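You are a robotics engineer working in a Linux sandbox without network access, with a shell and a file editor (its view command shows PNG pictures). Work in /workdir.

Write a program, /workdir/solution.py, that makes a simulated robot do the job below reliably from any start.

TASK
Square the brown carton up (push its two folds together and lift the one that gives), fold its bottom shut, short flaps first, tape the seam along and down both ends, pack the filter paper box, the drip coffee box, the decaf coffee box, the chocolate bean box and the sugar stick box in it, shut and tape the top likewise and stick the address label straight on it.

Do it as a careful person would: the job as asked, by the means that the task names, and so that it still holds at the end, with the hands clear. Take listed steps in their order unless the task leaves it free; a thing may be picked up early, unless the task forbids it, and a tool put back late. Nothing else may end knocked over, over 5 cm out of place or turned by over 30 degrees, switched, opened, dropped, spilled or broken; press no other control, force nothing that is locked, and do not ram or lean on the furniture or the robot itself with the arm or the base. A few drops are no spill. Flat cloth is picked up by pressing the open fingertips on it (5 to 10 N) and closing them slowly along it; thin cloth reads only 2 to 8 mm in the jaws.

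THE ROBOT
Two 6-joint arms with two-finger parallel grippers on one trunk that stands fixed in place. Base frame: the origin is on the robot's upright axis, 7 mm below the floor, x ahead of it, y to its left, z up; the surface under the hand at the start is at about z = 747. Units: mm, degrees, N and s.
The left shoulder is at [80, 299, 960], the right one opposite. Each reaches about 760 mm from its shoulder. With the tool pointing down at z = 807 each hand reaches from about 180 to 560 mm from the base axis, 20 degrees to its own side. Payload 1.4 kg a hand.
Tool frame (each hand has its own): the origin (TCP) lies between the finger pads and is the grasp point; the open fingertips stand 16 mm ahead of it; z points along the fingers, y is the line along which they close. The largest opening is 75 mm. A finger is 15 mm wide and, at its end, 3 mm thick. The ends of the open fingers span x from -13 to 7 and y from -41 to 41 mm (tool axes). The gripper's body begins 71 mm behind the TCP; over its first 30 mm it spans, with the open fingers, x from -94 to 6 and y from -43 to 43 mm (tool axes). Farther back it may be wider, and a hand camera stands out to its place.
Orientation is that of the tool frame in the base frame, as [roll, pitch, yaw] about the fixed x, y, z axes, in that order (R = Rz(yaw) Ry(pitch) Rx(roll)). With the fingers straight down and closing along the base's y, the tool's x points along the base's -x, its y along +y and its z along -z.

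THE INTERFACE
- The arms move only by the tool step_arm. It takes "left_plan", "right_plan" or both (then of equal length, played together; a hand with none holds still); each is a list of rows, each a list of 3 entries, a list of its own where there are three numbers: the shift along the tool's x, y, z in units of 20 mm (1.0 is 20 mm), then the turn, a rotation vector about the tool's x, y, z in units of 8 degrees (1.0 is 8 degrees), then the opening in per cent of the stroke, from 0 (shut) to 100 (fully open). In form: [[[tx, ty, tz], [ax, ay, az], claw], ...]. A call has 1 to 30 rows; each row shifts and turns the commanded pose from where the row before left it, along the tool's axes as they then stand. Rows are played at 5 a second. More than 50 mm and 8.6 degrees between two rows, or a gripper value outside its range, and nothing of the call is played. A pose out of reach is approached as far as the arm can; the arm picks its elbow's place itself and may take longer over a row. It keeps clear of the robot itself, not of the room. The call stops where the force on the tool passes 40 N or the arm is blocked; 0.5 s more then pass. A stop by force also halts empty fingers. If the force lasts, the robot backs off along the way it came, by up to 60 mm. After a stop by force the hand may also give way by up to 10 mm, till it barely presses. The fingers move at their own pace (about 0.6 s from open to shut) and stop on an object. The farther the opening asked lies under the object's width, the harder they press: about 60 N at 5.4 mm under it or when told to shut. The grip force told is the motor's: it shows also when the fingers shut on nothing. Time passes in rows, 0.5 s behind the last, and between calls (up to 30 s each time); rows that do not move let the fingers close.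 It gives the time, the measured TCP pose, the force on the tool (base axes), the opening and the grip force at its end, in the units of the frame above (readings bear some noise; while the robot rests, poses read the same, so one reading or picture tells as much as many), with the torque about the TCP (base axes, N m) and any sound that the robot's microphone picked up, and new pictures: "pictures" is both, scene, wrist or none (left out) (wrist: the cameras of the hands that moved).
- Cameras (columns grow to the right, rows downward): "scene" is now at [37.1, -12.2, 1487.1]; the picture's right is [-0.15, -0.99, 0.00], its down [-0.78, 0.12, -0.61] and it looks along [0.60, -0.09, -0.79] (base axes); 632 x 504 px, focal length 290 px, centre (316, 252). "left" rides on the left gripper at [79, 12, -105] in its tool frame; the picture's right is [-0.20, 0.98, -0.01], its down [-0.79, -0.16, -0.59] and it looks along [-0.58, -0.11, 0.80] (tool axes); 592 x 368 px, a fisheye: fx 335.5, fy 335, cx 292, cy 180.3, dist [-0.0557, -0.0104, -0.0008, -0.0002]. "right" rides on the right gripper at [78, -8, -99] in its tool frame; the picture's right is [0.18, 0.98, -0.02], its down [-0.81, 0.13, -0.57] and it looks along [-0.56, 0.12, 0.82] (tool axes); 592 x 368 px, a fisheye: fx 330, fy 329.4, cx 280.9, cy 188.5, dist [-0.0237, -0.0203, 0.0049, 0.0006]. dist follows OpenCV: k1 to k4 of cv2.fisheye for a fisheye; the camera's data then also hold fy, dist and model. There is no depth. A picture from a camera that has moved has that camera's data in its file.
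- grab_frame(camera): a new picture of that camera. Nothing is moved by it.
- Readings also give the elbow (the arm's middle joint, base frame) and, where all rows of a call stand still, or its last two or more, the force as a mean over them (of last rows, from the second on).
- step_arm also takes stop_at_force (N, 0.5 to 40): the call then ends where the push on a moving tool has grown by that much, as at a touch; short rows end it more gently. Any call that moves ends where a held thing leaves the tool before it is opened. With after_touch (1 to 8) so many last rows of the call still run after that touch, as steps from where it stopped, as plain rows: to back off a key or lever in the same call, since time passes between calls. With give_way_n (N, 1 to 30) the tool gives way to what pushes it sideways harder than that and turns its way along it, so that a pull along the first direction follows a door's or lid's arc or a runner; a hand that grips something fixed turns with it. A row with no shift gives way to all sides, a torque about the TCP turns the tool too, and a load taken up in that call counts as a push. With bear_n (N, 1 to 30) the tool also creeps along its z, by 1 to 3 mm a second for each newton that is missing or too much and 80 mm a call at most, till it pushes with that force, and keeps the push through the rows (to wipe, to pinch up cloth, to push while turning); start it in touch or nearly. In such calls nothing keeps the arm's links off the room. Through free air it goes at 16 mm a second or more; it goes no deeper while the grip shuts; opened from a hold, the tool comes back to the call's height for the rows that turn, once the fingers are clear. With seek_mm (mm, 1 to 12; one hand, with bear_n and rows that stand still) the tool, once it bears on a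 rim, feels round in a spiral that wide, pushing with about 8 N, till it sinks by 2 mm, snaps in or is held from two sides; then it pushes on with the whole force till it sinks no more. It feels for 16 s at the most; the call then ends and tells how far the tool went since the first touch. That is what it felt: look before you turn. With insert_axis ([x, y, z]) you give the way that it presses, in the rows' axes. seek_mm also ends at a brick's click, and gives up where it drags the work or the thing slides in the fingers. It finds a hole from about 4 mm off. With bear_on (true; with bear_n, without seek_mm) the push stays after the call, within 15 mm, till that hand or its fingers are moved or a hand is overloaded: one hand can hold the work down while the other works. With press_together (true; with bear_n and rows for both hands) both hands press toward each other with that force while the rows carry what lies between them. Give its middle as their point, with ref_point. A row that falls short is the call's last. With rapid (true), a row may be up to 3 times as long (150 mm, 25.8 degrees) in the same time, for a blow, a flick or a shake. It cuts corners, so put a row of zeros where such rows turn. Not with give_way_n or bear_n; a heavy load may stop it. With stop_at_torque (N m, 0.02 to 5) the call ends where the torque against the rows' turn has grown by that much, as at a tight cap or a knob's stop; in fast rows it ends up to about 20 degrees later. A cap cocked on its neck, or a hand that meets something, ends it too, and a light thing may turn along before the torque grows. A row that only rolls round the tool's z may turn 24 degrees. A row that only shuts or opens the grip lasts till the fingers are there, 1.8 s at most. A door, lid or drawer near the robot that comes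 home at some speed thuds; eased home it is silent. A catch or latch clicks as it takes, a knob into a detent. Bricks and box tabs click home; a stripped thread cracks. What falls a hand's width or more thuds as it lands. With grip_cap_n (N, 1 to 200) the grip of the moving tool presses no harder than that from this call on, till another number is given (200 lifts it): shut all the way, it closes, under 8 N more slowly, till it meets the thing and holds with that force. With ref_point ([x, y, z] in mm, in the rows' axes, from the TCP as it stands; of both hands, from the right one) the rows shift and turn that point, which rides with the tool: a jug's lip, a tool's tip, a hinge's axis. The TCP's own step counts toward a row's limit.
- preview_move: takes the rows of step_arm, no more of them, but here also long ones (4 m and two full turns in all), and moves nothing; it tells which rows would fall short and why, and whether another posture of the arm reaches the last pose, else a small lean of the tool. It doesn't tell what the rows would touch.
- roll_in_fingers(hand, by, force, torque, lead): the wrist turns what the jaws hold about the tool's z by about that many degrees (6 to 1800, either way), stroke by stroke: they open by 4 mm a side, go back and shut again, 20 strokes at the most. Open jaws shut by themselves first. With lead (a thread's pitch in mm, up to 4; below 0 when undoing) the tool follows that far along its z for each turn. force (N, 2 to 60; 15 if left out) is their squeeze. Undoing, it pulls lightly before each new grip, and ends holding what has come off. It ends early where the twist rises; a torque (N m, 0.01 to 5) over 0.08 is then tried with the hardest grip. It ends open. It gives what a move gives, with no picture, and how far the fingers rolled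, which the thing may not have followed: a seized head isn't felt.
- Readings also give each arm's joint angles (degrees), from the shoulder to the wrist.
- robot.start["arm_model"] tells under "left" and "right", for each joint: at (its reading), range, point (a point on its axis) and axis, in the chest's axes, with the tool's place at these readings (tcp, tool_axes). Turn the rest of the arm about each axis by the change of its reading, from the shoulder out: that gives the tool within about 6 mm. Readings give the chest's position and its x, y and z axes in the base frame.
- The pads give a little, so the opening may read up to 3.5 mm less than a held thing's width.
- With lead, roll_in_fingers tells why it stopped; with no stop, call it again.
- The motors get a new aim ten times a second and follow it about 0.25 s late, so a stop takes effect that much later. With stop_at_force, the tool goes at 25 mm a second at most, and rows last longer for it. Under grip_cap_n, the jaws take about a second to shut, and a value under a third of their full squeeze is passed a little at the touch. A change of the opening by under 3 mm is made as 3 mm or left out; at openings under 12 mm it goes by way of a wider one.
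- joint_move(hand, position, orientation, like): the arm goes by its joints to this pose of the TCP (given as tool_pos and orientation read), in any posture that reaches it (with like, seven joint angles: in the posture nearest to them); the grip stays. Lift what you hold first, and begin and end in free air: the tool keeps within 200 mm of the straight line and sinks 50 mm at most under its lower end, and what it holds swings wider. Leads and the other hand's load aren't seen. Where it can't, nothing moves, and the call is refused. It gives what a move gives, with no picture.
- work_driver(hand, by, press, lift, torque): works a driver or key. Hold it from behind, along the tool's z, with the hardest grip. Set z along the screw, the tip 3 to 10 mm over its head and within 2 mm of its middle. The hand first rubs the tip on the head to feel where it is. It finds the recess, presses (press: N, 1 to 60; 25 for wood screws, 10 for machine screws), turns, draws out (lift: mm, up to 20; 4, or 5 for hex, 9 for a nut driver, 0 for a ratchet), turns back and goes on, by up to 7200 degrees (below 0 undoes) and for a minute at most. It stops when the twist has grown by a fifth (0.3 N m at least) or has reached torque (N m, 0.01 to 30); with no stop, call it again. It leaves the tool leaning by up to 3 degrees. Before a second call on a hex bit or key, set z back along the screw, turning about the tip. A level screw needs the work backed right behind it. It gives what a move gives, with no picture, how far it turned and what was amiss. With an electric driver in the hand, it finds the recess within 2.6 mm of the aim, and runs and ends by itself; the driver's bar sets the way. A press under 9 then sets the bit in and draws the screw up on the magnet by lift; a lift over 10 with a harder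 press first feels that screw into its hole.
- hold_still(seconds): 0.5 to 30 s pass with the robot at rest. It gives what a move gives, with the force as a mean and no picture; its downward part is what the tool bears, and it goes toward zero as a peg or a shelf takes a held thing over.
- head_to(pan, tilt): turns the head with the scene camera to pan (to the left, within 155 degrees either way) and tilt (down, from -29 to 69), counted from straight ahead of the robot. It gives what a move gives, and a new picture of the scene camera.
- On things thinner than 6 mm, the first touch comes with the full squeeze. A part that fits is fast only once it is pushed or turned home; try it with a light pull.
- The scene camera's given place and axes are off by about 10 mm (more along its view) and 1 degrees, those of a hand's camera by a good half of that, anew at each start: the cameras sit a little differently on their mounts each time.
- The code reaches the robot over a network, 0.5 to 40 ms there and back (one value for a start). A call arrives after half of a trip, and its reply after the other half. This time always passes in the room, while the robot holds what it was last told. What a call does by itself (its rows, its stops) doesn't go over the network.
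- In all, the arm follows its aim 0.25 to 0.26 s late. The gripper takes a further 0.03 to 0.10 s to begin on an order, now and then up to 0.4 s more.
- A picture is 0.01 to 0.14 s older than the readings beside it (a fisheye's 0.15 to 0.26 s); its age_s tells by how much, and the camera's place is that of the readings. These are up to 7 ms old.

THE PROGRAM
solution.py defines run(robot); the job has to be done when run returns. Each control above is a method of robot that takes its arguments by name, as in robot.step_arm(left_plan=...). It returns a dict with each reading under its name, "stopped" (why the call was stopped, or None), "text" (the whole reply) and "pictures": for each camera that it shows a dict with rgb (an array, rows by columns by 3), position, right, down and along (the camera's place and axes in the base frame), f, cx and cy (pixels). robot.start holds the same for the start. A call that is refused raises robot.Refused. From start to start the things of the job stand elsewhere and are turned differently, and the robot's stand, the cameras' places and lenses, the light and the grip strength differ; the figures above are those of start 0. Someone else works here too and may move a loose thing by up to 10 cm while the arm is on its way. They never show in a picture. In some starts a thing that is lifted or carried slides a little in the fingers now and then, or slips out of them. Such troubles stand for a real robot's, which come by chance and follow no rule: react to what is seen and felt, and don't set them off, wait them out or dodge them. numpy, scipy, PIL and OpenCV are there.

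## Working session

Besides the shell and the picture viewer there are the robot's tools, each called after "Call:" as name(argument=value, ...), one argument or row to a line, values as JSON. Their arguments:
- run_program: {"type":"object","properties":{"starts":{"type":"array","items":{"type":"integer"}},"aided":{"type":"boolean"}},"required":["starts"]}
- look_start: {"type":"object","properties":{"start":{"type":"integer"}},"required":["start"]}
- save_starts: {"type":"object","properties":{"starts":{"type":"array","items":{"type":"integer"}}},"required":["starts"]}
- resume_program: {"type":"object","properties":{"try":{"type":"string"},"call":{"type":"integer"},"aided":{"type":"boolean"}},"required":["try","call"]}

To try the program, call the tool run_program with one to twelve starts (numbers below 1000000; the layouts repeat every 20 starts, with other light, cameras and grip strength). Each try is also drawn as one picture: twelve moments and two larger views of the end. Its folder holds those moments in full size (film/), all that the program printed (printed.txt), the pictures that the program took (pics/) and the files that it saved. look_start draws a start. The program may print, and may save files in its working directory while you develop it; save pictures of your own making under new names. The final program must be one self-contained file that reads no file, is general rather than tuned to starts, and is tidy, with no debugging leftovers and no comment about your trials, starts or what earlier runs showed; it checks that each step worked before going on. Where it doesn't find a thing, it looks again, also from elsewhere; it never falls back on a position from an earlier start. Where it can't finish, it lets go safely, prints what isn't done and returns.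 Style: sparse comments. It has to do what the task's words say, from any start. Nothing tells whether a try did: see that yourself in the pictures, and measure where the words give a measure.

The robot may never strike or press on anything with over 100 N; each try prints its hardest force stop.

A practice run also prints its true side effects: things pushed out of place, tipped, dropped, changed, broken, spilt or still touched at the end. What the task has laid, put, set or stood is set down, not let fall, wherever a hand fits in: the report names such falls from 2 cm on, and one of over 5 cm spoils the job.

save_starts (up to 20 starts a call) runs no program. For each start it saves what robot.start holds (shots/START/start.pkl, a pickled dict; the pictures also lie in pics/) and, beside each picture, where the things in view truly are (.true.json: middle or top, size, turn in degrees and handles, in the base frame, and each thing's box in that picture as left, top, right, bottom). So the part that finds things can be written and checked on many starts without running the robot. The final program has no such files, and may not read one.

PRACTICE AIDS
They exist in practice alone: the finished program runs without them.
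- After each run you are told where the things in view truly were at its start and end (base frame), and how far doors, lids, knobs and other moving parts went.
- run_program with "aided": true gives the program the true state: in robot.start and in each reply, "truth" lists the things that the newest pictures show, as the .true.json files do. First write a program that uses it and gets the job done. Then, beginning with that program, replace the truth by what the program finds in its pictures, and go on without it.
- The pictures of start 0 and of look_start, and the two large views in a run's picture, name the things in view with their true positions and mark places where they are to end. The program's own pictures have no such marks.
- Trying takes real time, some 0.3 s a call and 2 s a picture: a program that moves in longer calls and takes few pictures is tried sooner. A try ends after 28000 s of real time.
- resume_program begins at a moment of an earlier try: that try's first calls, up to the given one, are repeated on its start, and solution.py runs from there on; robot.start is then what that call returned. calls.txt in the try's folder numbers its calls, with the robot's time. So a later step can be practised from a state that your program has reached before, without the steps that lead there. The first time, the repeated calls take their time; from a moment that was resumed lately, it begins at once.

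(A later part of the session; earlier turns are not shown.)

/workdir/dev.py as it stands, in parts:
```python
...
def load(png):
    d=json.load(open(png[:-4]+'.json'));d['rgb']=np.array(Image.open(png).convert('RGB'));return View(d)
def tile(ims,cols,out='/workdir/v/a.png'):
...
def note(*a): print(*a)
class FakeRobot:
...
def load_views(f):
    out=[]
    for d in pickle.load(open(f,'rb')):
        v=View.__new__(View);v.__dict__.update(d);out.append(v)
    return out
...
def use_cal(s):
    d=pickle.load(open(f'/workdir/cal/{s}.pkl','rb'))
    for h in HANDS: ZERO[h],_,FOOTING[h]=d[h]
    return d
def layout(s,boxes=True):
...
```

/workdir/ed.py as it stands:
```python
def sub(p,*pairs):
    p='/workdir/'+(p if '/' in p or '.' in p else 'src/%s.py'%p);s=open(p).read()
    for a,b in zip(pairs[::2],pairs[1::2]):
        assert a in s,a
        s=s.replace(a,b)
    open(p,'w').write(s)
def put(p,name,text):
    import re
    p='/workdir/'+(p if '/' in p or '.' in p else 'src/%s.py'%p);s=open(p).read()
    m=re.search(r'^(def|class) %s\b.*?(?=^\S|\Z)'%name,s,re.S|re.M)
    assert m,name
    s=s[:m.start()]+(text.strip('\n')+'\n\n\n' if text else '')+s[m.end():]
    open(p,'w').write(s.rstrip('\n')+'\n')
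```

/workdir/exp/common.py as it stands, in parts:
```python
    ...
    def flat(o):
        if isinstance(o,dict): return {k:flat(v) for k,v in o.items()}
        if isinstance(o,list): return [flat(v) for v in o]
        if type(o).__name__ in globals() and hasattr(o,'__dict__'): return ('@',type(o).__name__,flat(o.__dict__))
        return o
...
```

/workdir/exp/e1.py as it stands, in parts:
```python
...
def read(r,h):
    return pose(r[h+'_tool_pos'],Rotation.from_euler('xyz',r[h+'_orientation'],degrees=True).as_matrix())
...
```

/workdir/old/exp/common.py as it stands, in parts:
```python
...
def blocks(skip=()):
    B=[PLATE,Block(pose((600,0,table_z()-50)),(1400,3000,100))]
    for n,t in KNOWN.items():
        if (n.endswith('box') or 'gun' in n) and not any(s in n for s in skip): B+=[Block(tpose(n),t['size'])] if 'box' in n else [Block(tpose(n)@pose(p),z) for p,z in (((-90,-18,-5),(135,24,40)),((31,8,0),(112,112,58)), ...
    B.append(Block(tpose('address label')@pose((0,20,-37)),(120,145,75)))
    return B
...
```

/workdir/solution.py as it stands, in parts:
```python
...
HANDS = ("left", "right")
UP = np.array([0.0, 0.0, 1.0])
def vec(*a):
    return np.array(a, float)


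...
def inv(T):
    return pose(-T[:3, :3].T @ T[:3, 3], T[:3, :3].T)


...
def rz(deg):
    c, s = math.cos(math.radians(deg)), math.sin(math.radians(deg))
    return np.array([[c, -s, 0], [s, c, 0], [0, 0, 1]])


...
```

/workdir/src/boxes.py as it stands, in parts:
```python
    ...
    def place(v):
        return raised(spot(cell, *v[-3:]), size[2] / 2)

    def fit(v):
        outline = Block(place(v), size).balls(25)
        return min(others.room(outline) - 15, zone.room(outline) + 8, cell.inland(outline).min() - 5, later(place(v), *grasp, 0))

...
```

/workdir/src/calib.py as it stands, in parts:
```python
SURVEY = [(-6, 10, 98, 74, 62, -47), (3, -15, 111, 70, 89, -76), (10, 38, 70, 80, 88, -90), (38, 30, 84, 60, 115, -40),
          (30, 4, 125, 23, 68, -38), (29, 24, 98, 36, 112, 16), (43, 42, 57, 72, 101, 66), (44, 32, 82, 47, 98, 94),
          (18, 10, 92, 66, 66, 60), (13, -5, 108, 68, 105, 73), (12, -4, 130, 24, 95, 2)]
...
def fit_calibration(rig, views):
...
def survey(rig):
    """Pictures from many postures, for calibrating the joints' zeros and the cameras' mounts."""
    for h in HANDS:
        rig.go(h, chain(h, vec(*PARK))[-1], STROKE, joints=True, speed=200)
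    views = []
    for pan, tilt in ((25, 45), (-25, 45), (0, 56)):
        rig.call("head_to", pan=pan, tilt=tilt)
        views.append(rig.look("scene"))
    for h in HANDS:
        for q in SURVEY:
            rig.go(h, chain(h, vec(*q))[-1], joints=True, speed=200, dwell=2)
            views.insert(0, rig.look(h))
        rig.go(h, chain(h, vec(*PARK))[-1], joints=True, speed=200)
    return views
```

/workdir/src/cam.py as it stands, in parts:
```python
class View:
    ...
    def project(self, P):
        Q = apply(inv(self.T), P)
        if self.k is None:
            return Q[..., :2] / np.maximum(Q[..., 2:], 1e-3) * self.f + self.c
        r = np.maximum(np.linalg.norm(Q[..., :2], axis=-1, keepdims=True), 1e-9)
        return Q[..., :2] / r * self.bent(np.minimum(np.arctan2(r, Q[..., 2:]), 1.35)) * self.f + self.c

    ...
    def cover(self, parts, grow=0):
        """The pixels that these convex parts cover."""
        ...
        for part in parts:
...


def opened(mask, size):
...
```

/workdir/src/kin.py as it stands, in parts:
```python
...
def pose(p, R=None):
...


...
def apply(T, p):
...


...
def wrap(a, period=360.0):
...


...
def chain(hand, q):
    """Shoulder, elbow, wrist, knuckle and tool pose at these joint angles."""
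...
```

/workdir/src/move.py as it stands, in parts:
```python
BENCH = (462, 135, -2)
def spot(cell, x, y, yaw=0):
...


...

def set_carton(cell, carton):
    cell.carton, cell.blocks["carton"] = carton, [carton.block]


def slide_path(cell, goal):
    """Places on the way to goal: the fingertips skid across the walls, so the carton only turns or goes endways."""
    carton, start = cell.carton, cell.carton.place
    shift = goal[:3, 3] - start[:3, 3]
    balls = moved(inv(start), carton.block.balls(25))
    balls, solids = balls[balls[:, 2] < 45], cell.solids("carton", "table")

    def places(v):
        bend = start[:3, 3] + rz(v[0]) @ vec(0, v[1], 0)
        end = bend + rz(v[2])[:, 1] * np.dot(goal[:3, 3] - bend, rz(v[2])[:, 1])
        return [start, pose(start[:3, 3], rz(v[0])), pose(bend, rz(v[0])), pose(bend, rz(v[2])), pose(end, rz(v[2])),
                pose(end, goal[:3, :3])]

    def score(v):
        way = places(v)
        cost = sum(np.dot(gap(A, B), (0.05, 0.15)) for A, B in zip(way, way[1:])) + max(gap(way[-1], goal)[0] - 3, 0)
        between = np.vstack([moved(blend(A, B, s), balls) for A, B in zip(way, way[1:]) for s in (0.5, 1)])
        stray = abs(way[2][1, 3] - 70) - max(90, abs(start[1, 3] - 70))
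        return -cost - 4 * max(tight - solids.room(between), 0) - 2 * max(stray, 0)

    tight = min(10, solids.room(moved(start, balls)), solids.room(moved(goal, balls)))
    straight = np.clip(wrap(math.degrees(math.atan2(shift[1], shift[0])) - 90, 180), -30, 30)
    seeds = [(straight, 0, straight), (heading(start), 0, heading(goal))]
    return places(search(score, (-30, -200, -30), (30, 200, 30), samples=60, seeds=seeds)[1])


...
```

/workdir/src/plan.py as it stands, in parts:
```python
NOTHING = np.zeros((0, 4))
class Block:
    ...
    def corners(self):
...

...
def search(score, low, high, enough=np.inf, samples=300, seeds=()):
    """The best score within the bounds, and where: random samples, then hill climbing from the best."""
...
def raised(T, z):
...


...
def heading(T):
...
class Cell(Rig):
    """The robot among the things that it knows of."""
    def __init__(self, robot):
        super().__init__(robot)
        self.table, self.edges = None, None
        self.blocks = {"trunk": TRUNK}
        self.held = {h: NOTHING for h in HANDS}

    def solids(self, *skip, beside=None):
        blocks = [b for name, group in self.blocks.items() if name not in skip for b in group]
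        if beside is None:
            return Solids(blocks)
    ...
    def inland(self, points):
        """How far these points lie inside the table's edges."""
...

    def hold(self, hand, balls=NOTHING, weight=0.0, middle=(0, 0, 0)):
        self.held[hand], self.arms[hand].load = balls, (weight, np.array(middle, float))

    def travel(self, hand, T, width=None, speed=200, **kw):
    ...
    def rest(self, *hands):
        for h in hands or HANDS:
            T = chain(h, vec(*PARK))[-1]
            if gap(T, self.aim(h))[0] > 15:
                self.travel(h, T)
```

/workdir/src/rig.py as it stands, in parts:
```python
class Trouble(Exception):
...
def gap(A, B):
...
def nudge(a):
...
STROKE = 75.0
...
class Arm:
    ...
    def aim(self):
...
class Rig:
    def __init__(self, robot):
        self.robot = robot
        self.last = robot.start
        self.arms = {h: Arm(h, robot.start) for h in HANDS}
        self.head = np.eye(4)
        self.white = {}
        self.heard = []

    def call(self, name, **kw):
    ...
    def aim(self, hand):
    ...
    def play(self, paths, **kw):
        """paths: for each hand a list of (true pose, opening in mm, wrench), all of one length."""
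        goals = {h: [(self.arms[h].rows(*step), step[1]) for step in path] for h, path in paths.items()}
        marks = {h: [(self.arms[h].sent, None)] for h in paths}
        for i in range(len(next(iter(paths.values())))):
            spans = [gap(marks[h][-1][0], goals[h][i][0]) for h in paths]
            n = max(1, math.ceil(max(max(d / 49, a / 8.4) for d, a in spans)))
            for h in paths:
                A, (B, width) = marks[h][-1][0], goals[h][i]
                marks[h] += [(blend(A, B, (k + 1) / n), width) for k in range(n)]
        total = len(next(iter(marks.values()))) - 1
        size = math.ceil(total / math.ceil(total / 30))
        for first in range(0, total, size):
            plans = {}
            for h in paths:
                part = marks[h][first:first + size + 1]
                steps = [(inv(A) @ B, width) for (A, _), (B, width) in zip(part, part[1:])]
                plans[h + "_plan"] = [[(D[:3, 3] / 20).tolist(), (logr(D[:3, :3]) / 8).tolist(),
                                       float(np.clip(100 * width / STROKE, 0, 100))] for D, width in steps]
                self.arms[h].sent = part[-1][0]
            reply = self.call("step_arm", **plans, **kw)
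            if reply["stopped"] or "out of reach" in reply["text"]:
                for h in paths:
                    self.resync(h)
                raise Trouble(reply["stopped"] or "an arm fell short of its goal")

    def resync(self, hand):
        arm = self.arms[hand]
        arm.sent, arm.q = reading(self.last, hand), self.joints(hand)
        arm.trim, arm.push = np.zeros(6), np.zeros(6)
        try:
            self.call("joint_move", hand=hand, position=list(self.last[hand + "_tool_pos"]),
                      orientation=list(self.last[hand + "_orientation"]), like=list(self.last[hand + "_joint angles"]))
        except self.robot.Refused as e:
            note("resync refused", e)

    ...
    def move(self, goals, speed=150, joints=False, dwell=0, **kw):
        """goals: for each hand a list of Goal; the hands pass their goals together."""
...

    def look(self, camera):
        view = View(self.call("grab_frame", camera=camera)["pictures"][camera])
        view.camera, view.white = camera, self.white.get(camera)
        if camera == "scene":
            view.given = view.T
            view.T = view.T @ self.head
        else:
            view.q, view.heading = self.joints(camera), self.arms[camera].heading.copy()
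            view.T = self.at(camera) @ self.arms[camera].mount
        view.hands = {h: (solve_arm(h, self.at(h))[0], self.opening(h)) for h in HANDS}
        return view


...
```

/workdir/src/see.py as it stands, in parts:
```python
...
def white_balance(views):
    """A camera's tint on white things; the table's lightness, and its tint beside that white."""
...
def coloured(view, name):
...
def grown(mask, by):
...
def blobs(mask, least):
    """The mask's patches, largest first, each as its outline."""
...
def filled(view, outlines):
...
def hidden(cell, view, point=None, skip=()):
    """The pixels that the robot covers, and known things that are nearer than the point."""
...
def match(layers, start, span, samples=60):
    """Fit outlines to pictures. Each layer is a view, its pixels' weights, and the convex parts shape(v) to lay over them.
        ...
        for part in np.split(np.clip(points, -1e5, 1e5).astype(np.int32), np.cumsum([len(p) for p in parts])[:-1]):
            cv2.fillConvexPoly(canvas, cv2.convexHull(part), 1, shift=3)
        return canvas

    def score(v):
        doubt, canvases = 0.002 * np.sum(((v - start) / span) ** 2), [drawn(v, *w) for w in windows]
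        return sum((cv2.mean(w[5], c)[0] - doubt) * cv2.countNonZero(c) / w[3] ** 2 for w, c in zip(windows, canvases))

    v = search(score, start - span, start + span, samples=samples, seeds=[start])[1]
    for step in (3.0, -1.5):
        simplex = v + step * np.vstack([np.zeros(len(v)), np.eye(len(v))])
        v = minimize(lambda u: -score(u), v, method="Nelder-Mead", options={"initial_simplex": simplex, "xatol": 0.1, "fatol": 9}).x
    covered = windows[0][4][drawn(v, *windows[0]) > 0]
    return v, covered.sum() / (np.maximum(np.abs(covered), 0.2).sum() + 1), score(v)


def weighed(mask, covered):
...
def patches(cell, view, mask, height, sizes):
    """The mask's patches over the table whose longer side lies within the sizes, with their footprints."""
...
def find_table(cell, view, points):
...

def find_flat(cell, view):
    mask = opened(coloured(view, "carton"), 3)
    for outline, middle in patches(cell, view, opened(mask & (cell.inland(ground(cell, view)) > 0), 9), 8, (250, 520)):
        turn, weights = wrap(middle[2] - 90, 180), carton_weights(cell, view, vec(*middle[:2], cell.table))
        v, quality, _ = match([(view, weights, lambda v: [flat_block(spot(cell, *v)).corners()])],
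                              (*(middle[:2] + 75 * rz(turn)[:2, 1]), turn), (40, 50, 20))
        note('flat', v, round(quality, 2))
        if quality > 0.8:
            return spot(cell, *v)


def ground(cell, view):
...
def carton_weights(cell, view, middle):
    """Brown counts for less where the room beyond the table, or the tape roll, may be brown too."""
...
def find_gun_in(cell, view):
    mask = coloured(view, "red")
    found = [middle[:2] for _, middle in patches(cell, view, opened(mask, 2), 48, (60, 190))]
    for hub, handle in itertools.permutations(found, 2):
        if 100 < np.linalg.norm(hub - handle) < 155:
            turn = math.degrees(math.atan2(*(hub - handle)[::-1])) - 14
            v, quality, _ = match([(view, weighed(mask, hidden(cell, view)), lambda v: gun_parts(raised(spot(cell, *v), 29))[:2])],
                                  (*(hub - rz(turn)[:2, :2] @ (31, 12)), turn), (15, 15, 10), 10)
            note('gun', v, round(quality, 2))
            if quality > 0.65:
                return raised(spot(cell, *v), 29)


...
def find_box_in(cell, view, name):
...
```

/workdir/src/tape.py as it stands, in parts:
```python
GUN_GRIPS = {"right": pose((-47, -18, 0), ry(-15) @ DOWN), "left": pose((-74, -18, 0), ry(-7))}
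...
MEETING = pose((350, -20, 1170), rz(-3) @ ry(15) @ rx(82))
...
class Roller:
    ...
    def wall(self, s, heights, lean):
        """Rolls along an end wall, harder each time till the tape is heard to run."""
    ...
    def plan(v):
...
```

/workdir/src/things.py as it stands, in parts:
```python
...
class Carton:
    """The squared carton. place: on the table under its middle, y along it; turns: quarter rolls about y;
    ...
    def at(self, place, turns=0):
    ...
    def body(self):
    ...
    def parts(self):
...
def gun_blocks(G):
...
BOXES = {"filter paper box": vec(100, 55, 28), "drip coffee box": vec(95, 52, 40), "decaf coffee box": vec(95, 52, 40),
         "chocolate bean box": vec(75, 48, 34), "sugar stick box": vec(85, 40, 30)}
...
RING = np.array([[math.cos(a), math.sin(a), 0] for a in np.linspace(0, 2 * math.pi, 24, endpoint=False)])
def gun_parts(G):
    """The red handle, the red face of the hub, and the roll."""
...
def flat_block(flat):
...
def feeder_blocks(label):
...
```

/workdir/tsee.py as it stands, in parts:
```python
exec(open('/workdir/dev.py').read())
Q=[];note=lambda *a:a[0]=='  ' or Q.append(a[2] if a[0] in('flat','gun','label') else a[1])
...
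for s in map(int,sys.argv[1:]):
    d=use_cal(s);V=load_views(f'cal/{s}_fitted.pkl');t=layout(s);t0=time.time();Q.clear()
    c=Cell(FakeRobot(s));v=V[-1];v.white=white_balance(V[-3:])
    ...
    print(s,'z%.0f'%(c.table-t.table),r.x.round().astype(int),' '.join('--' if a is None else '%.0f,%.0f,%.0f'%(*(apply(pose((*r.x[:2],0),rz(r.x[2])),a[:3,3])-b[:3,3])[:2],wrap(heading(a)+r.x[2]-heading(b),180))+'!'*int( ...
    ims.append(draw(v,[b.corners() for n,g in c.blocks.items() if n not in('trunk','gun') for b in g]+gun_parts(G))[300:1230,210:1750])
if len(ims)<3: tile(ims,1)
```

```bash
cd /workdir && cp -r src old/src_062b
python3 - <<'E'
from ed import *
# ---- rig: refusals, head aiming
sub('src/rig.py','''            reply = self.call("step_arm", **plans, **kw)
            if reply["stopped"] or''','''            try:
                reply = self.call("step_arm", **plans, **kw)
            except self.robot.Refused as refusal:
                reply = {"stopped": str(refusal)}
            if reply["stopped"] or''',
'''        except self.robot.Refused as e:
            note("resync refused", e)''','''        except self.robot.Refused as refusal:
            print("The %s arm keeps its last aim: %s" % (hand, refusal))''',
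'''    def look(self, camera):
        view = View(self.call("grab_frame", camera=camera)["pictures"][camera])''','''    def look(self, camera="scene", gaze=(0, 56)):
        if camera == "scene" and gaze != self.gaze:
            self.call("head_to", pan=gaze[0], tilt=gaze[1])
            self.gaze = gaze
        view = View(self.call("grab_frame", camera=camera)["pictures"][camera])''',
'self.head = np.eye(4)','self.head, self.gaze = np.eye(4), None')
sub('src/calib.py','''    views = []
    for pan, tilt in ((25, 45), (-25, 45), (0, 56)):
        rig.call("head_to", pan=pan, tilt=tilt)
        views.append(rig.look("scene"))
''','''    views = [rig.look(gaze=(25, 45)), rig.look(gaze=(-25, 45)), rig.look()]
''')
sub('src/plan.py','''        self.held = {h: NOTHING for h in HANDS}
''','''        self.held = {h: NOTHING for h in HANDS}
        self.holding = {h: None for h in HANDS}
        self.flat = self.carton = self.gun_home = self.gun_grip = self.label = self.taken_at = None
        self.packed = []
''','''    def hold(self, hand, balls=NOTHING, weight=0.0, middle=(0, 0, 0)):
        self.held[hand], self.arms[hand].load = balls, (weight, np.array(middle, float))
''','''    def hold(self, hand, name=None, balls=NOTHING, weight=0.0, middle=(0, 0, 0)):
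        self.holding[hand], self.held[hand], self.arms[hand].load = name, balls, (weight, np.array(middle, float))
''','''            if gap(T, self.aim(h))[0] > 15:''','''            if not self.holding[h] and gap(T, self.aim(h))[0] > 15:''')
open('src/see.py','a').write('''

def fit_carton(cell, view, guess, reach):
    """The carton near its guessed place, with the lean of its walls and of its open flaps."""
    end = int(guess.turns > 1)
    loose = 0.01 + 25 * (guess.turns % 2) * (guess.flaps[end] < 85)

    def posed(v):
        carton = Carton(spot(cell, *v[:3]), guess.turns, guess.flaps, v[3])
        carton.flaps[end] = v[4:]
        return carton

    start = (*guess.place[:2, 3], heading(guess.place), 0, *guess.flaps[end])
    span = (reach, reach, 8 + reach / 4, 0.01 + 25 * (guess.flaps[0, 0] < 45), *loose)
    weights = carton_weights(cell, view, guess.body[:3, 3] - 40 * UP)
    v, quality, weight = match([(view, weights, lambda v: posed(v).parts())], start, span, 2 * reach)
    outline = view.cover(posed(v).parts(), 2)
    spill = np.sum((weights == 1) & grown(outline, 12) & ~outline) / max(np.sum((weights != 0) & outline), 1)
    note('  fit', guess.turns, v.round(), round(quality, 2), round(spill, 2))
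    return quality - 2 * spill, posed(v)


def find_carton_in(cell, view):
    known = cell.carton
    guesses = [(known, 25), (known, 130)] + [(known.at(known.place, n), 130) for n in (-1, 1) if 0 <= known.turns + n <= 3]
    best = 0.6, None
    for guess in guesses:
        best = max(best, fit_carton(cell, view, *guess), key=lambda fit: fit[0])
        if best[0] > 0.82:
            break
    return best[1]


def glances(cell):
    """Pictures to search in: as things stand, with the hands out of the way, then from elsewhere."""
    yield cell.look()
    cell.rest()
    for gaze in ((0, 56), (25, 48), (-25, 48)):
        yield cell.look(gaze=gaze)
    for hand in HANDS:
        if not cell.holding[hand]:
            for q in SURVEY[4], SURVEY[-1]:
                cell.travel(hand, chain(hand, vec(*q))[-1], STROKE, dwell=2)
                yield cell.look(hand)
            cell.rest(hand)


def look_for(cell, name, finder, *args):
    for view in glances(cell):
        found = finder(cell, view, *args)
        if found is not None:
            return found
    raise Trouble("the %s is nowhere to be seen" % name)


def check_unmoved(name, expected, found, within=12):
    if found is None or gap(expected, found)[0] > within or abs(wrap(heading(found) - heading(expected), 180)) > within:
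        raise Trouble("the %s is not where it was" % name)


def set_carton(cell, carton):
    cell.carton, cell.blocks["carton"] = carton, [carton.block]


def see_carton(cell):
    set_carton(cell, look_for(cell, "carton", find_carton_in))
    return cell.carton


def confirm_carton(cell):
    """A last look, once the hands have arrived beside it."""
    if cell.carton is None:
        return check_unmoved("carton", cell.flat, find_flat_in(cell, cell.look()))
    found = find_carton_in(cell, cell.look())
    check_unmoved("carton", cell.carton.place, found and found.place)


def see_flat(cell):
    cell.flat = look_for(cell, "flat carton", find_flat_in)
    cell.blocks["carton"] = [flat_block(cell.flat)]
    return cell.flat


def see_gun(cell):
    G = look_for(cell, "tape gun", find_gun_in)
    cell.blocks["gun"] = gun_blocks(G)
    return G


def see_held_gun(cell, hand):
    """The gun's pose in this hand; it can only have shifted and turned in the plane between the fingers."""
    view, expected = cell.look(), cell.at(hand) @ inv(cell.gun_grip)
    pivot = pose(cell.gun_grip[:3, 3])

    def posed(v):
        return expected @ pivot @ nudge(v) @ inv(pivot)

    red, covered = coloured(view, "red"), hidden(cell, view) & (view.light < 1) & (np.abs(view.tint) < 0.4)
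    v, quality, _ = match([(view, weighed(red, covered), lambda v: gun_parts(posed(v), view)[:2]),
                           (view, weighed(red | coloured(view, "roll"), covered), lambda v: gun_parts(posed(v), view))],
                          np.zeros(6), (20, 8, 5, 2, 2, 15))
    note('  held', v.round(1), round(quality, 2))
    if quality < 0.5:
        raise Trouble("the tape gun is not seen in the %s hand" % hand)
    return posed(v)


def see_label(cell):
    cell.label = look_for(cell, "address label", find_label_in)
    cell.blocks["feeder"] = feeder_blocks(cell.label)
    return cell.label


def see_boxes(cell):
    missing = [n for n in BOXES if n not in cell.packed][::-1]
    cell.rest()
    for view in glances(cell):
        for name in missing[:]:
            block = find_box_in(cell, view, name)
            if block:
                cell.blocks[name] = [block]
                missing.remove(name)
        if not missing:
            return
    raise Trouble("the %s is nowhere to be seen" % missing[0])


def get_ready(cell):
    views = survey(cell)
    points = fit_calibration(cell, views)
    cell.white = {c: white_balance([v for v in views if v.camera == c]) for c in HANDS + ("scene",)}
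    find_table(cell, cell.look(), points)


def find_things(cell):
    cell.gun_home = see_gun(cell)
    see_label(cell)
    see_flat(cell)
    see_boxes(cell)
''')
put('src/see.py','find_flat','''def find_flat_in(cell, view):
    mask = opened(filled(view, blobs(opened(coloured(view, "carton"), 3) & (cell.inland(ground(cell, view)) > 0), 500)), 9)
    starts = [(*cell.flat[:2, 3], heading(cell.flat))] if cell.flat is not None else []
    for _, (x, y, turn) in patches(cell, view, mask, 8, (250, 520)):
        starts.append((*((x, y) + 75 * rz(wrap(turn - 90, 180))[:2, 1]), wrap(turn - 90, 180)))
    for start in starts:
        weights = carton_weights(cell, view, vec(*start[:2], cell.table))
        v, quality, _ = match([(view, weights, lambda v: [flat_block(spot(cell, *v)).corners()])], start, (50, 50, 20))
        note('flat', v, round(quality, 2))
        if quality > 0.7:
            return spot(cell, *v)
''')
sub('src/see.py','''- 13
''','''- 13
    cell.blocks["table"] = [Block(pose((600, 0, cell.table - 50)), (1400, 3000, 100))]
''','gun_parts(raised(spot(cell, *v), 29))','gun_parts(raised(spot(cell, *v), 29), view)',
'''    v = search(score, start - span, start + span, samples=samples, seeds=[start])[1]
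    for step in (3.0, -1.5):
        simplex = v + step * np.vstack([np.zeros(len(v)), np.eye(len(v))])''','''    v = search(score, start - span, start + span, samples=samples, seeds=[start])[1]
    for step in (1.0, -0.5):
        simplex = v + step * np.vstack([np.zeros(len(v)), np.diag(np.minimum(span, 3))])''')
put('src/things.py','gun_parts','''def gun_parts(G, view):
    """The red handle, the red face of the hub that shows in this view, and the roll."""
    face = math.copysign(27, apply(inv(G), view.T[:3, 3])[2])
    roll = np.vstack([55 * RING + (32, 11, z) for z in (-25, 25)])
    return [Block(G @ pose((-88, -18, 0)), (129, 18.5, 27)).corners(), apply(G, 35.5 * RING + (32, 11, face)), apply(G, roll)]
''')
s=open('src/move.py').read();a=s.index('def set_carton');b=s.index('def slide_path');open('src/move.py','w').write(s[:a]+s[b:])
E
sed -i 's/find_flat(/find_flat_in(/; s/gun_parts(G)/gun_parts(G,v)/' tsee.py
ls runs/052_start0/pics/*.png runs/056_start0/pics/*.png | xargs -n1 basename | tr '\n' ' '; python3 mont.py cols=6 scale=0.42 runs/052_start0/pics/*scene.png runs/056_start0/pics/*scene.png
```

```text
119_scene.png 120_scene.png 126_scene.png 127_scene.png 129_scene.png 142_scene.png 150_scene.png 191_scene.png 192_scene.png 197_scene.png 199_scene.png 201_scene.png 203_scene.png 205_scene.png 207_scene.png 209_scene.png 214_scene.png 190_scene.png 202_scene.png 212_scene.png 225_scene.png 226_scene.png 231_scene.png 232_scene.png 240_scene.png 241_scene.png 242_scene.png 249_scene.png 251_scene.png 253_scene.png 257_scene.png 258_scene.png 259_scene.png 260_scene.png 
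```

View /workdir/v/a.png

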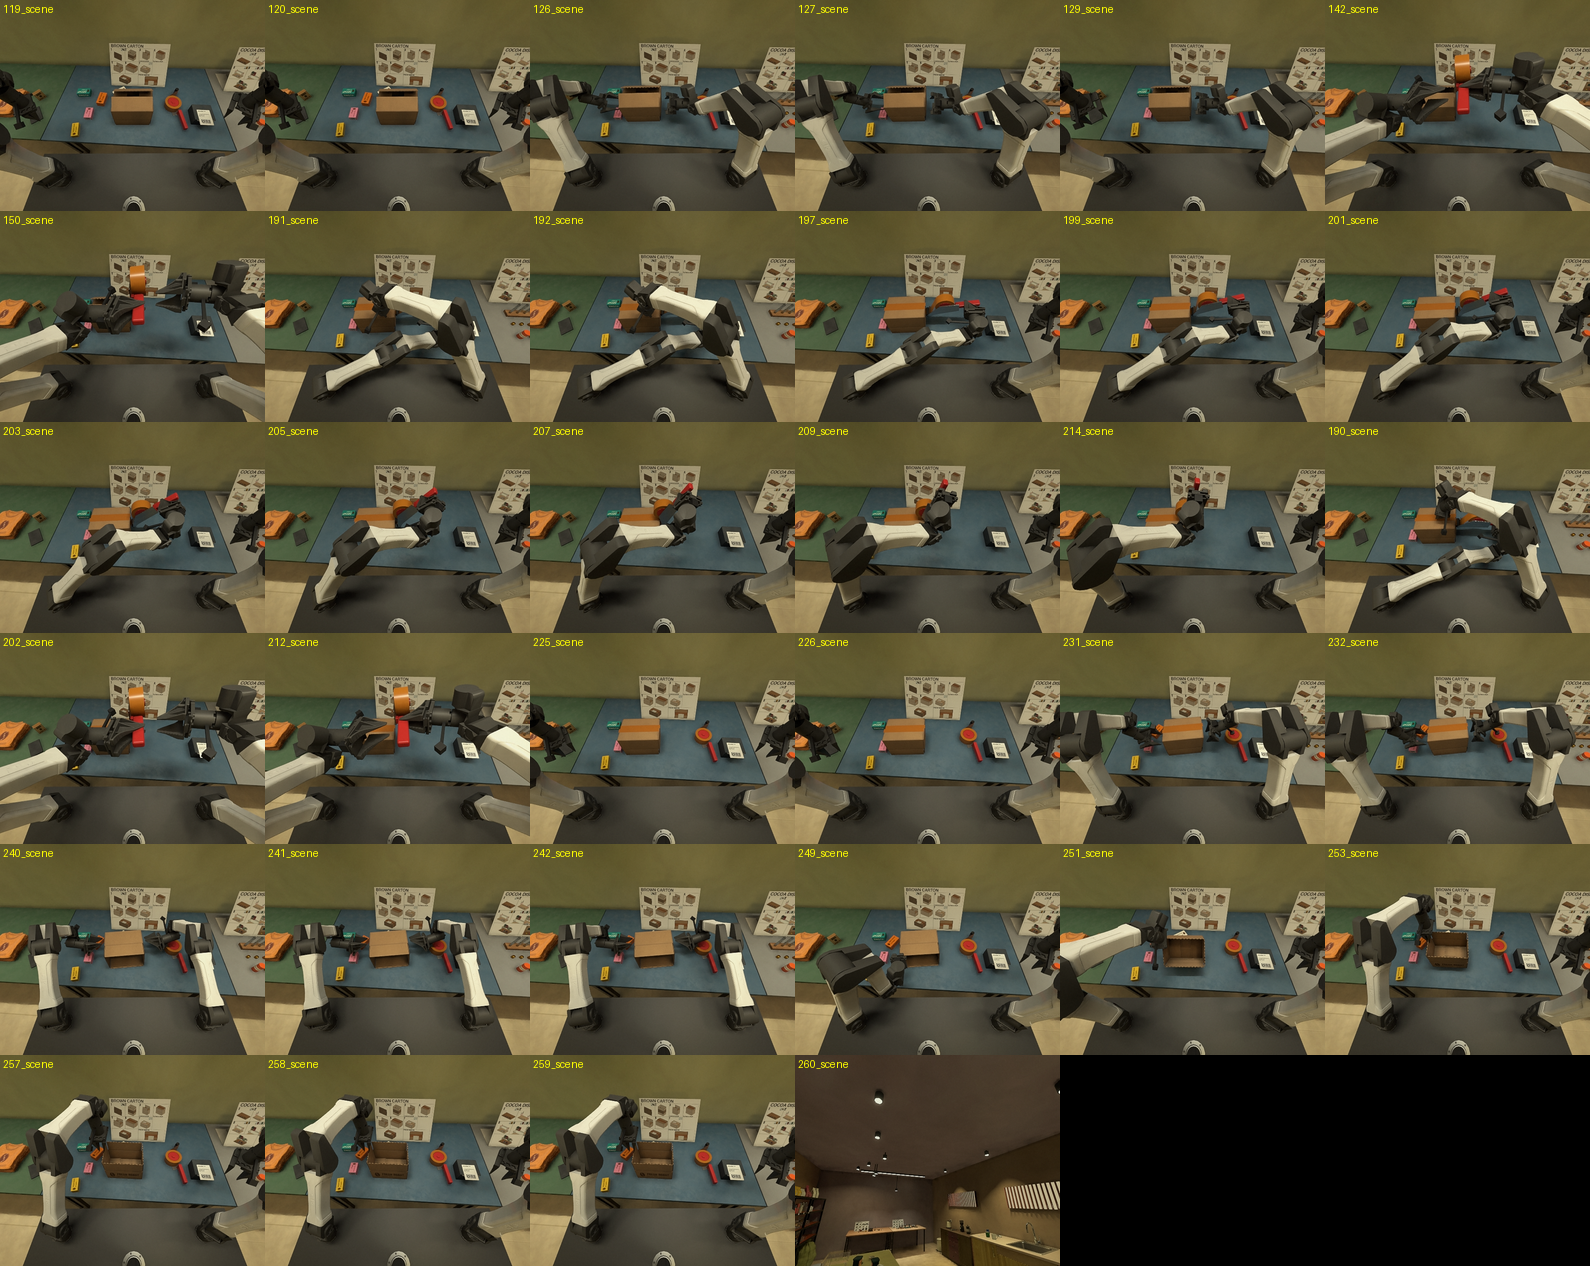

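```bash
cd /workdir && cat >> dev.py <<'E'
IMS=[]
def spy(size=260,only=None):
    """draw every match() into IMS"""
    global match
    M=match
    def match(layers,*a):
        out=M(layers,*a);v=out[0]
        view,w,shape=layers[-1];P=view.project(np.vstack(shape(v)));c=(P.max(0)+P.min(0))/2;r=np.ptp(P,axis=0).max()*0.72;k=size/(2*r)
        A=np.array([[k,0,(r-c[0])*k],[0,k,(r-c[1])*k]])
        for im,sh in [((255*(view.rgb/255.)**0.7).astype(np.uint8),shape)]+[(np.dstack([(w*100+128).astype(np.uint8)]*3),sh) for _,w,sh in layers][:only]:
            im=cv2.warpAffine(im,A,(size,size),flags=cv2.INTER_NEAREST)
            for p in sh(v): cv2.polylines(im,[cv2.convexHull(((view.project(p)-c+r)*k).round().astype(np.int32))],True,(0,255,0))
            IMS.append(im)
        return out
E
cat > dbg2.py <<'E'
exec(open('/workdir/dev.py').read())
s=0;d=use_cal(s);V=load_views(f'cal/{s}_fitted.pkl');t=layout(s)
v=V[-1];v.white=white_balance(V[-3:]);c=Cell(FakeRobot(s));find_table(c,v,d['points'])
c.blocks.update({n:b for n,b in t.blocks.items() if n in BOXES or n=='gun'})
def pic(f):
    w=load(f'runs/{f}_scene.png'.replace(':','_start0/pics/'));w.T=w.T@d['head'];w.camera='scene';w.white=v.white;w.hands=v.hands;return w
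spy()
for f,turns,fl in (('052:119',1,[[95,55],[0,0]]),('056:225',1,[[90,90],[0,0]]),('056:240',2,None),('056:257',3,None)):
    c.carton=Carton(spot(c,460,80,0),turns,fl);t0=time.time();find_carton_in(c,pic(f));print(time.time()-t0)
c.gun_grip=GUN_GRIPS['right'];c.at=lambda h:MEETING@c.gun_grip
for f in ('052:142','056:202'):
    c.look=lambda:pic(f)
    try: see_held_gun(c,'right')
    except Trouble as e: print(e)
tile(IMS[-24:],6)
E
python3 dbg2.py
```

```text
  fit 1 [438.  -1.  -1.   0.  95.  69.] 0.89 0.02
0.6327931880950928
  fit 1 [464. 131.   0.   0.  90.  90.] 0.59 0.03
  fit 1 [465. 132.   0.   0.  90.  90.] 0.59 0.03
  fit 0 [436. 135.  -1.   0.  90.  90.] 0.6 0.03
  fit 2 [512. 134.  -1.  -0.   0.   0.] 0.6 0.03
2.0242645740509033
  fit 2 [497.  56.   5.  -0.  -0.  -0.] 0.92 0.03
0.4998619556427002
  fit 3 [451.  54.  -2.   0.   3.   6.] 0.94 0.03
0.4930148124694824
  held [-5.9  6.4  0.8  0.2  0.1 -2.3] 0.82
  held [-2.5  5.7  0.6 -0.9  1.  -1.2] 0.63
```

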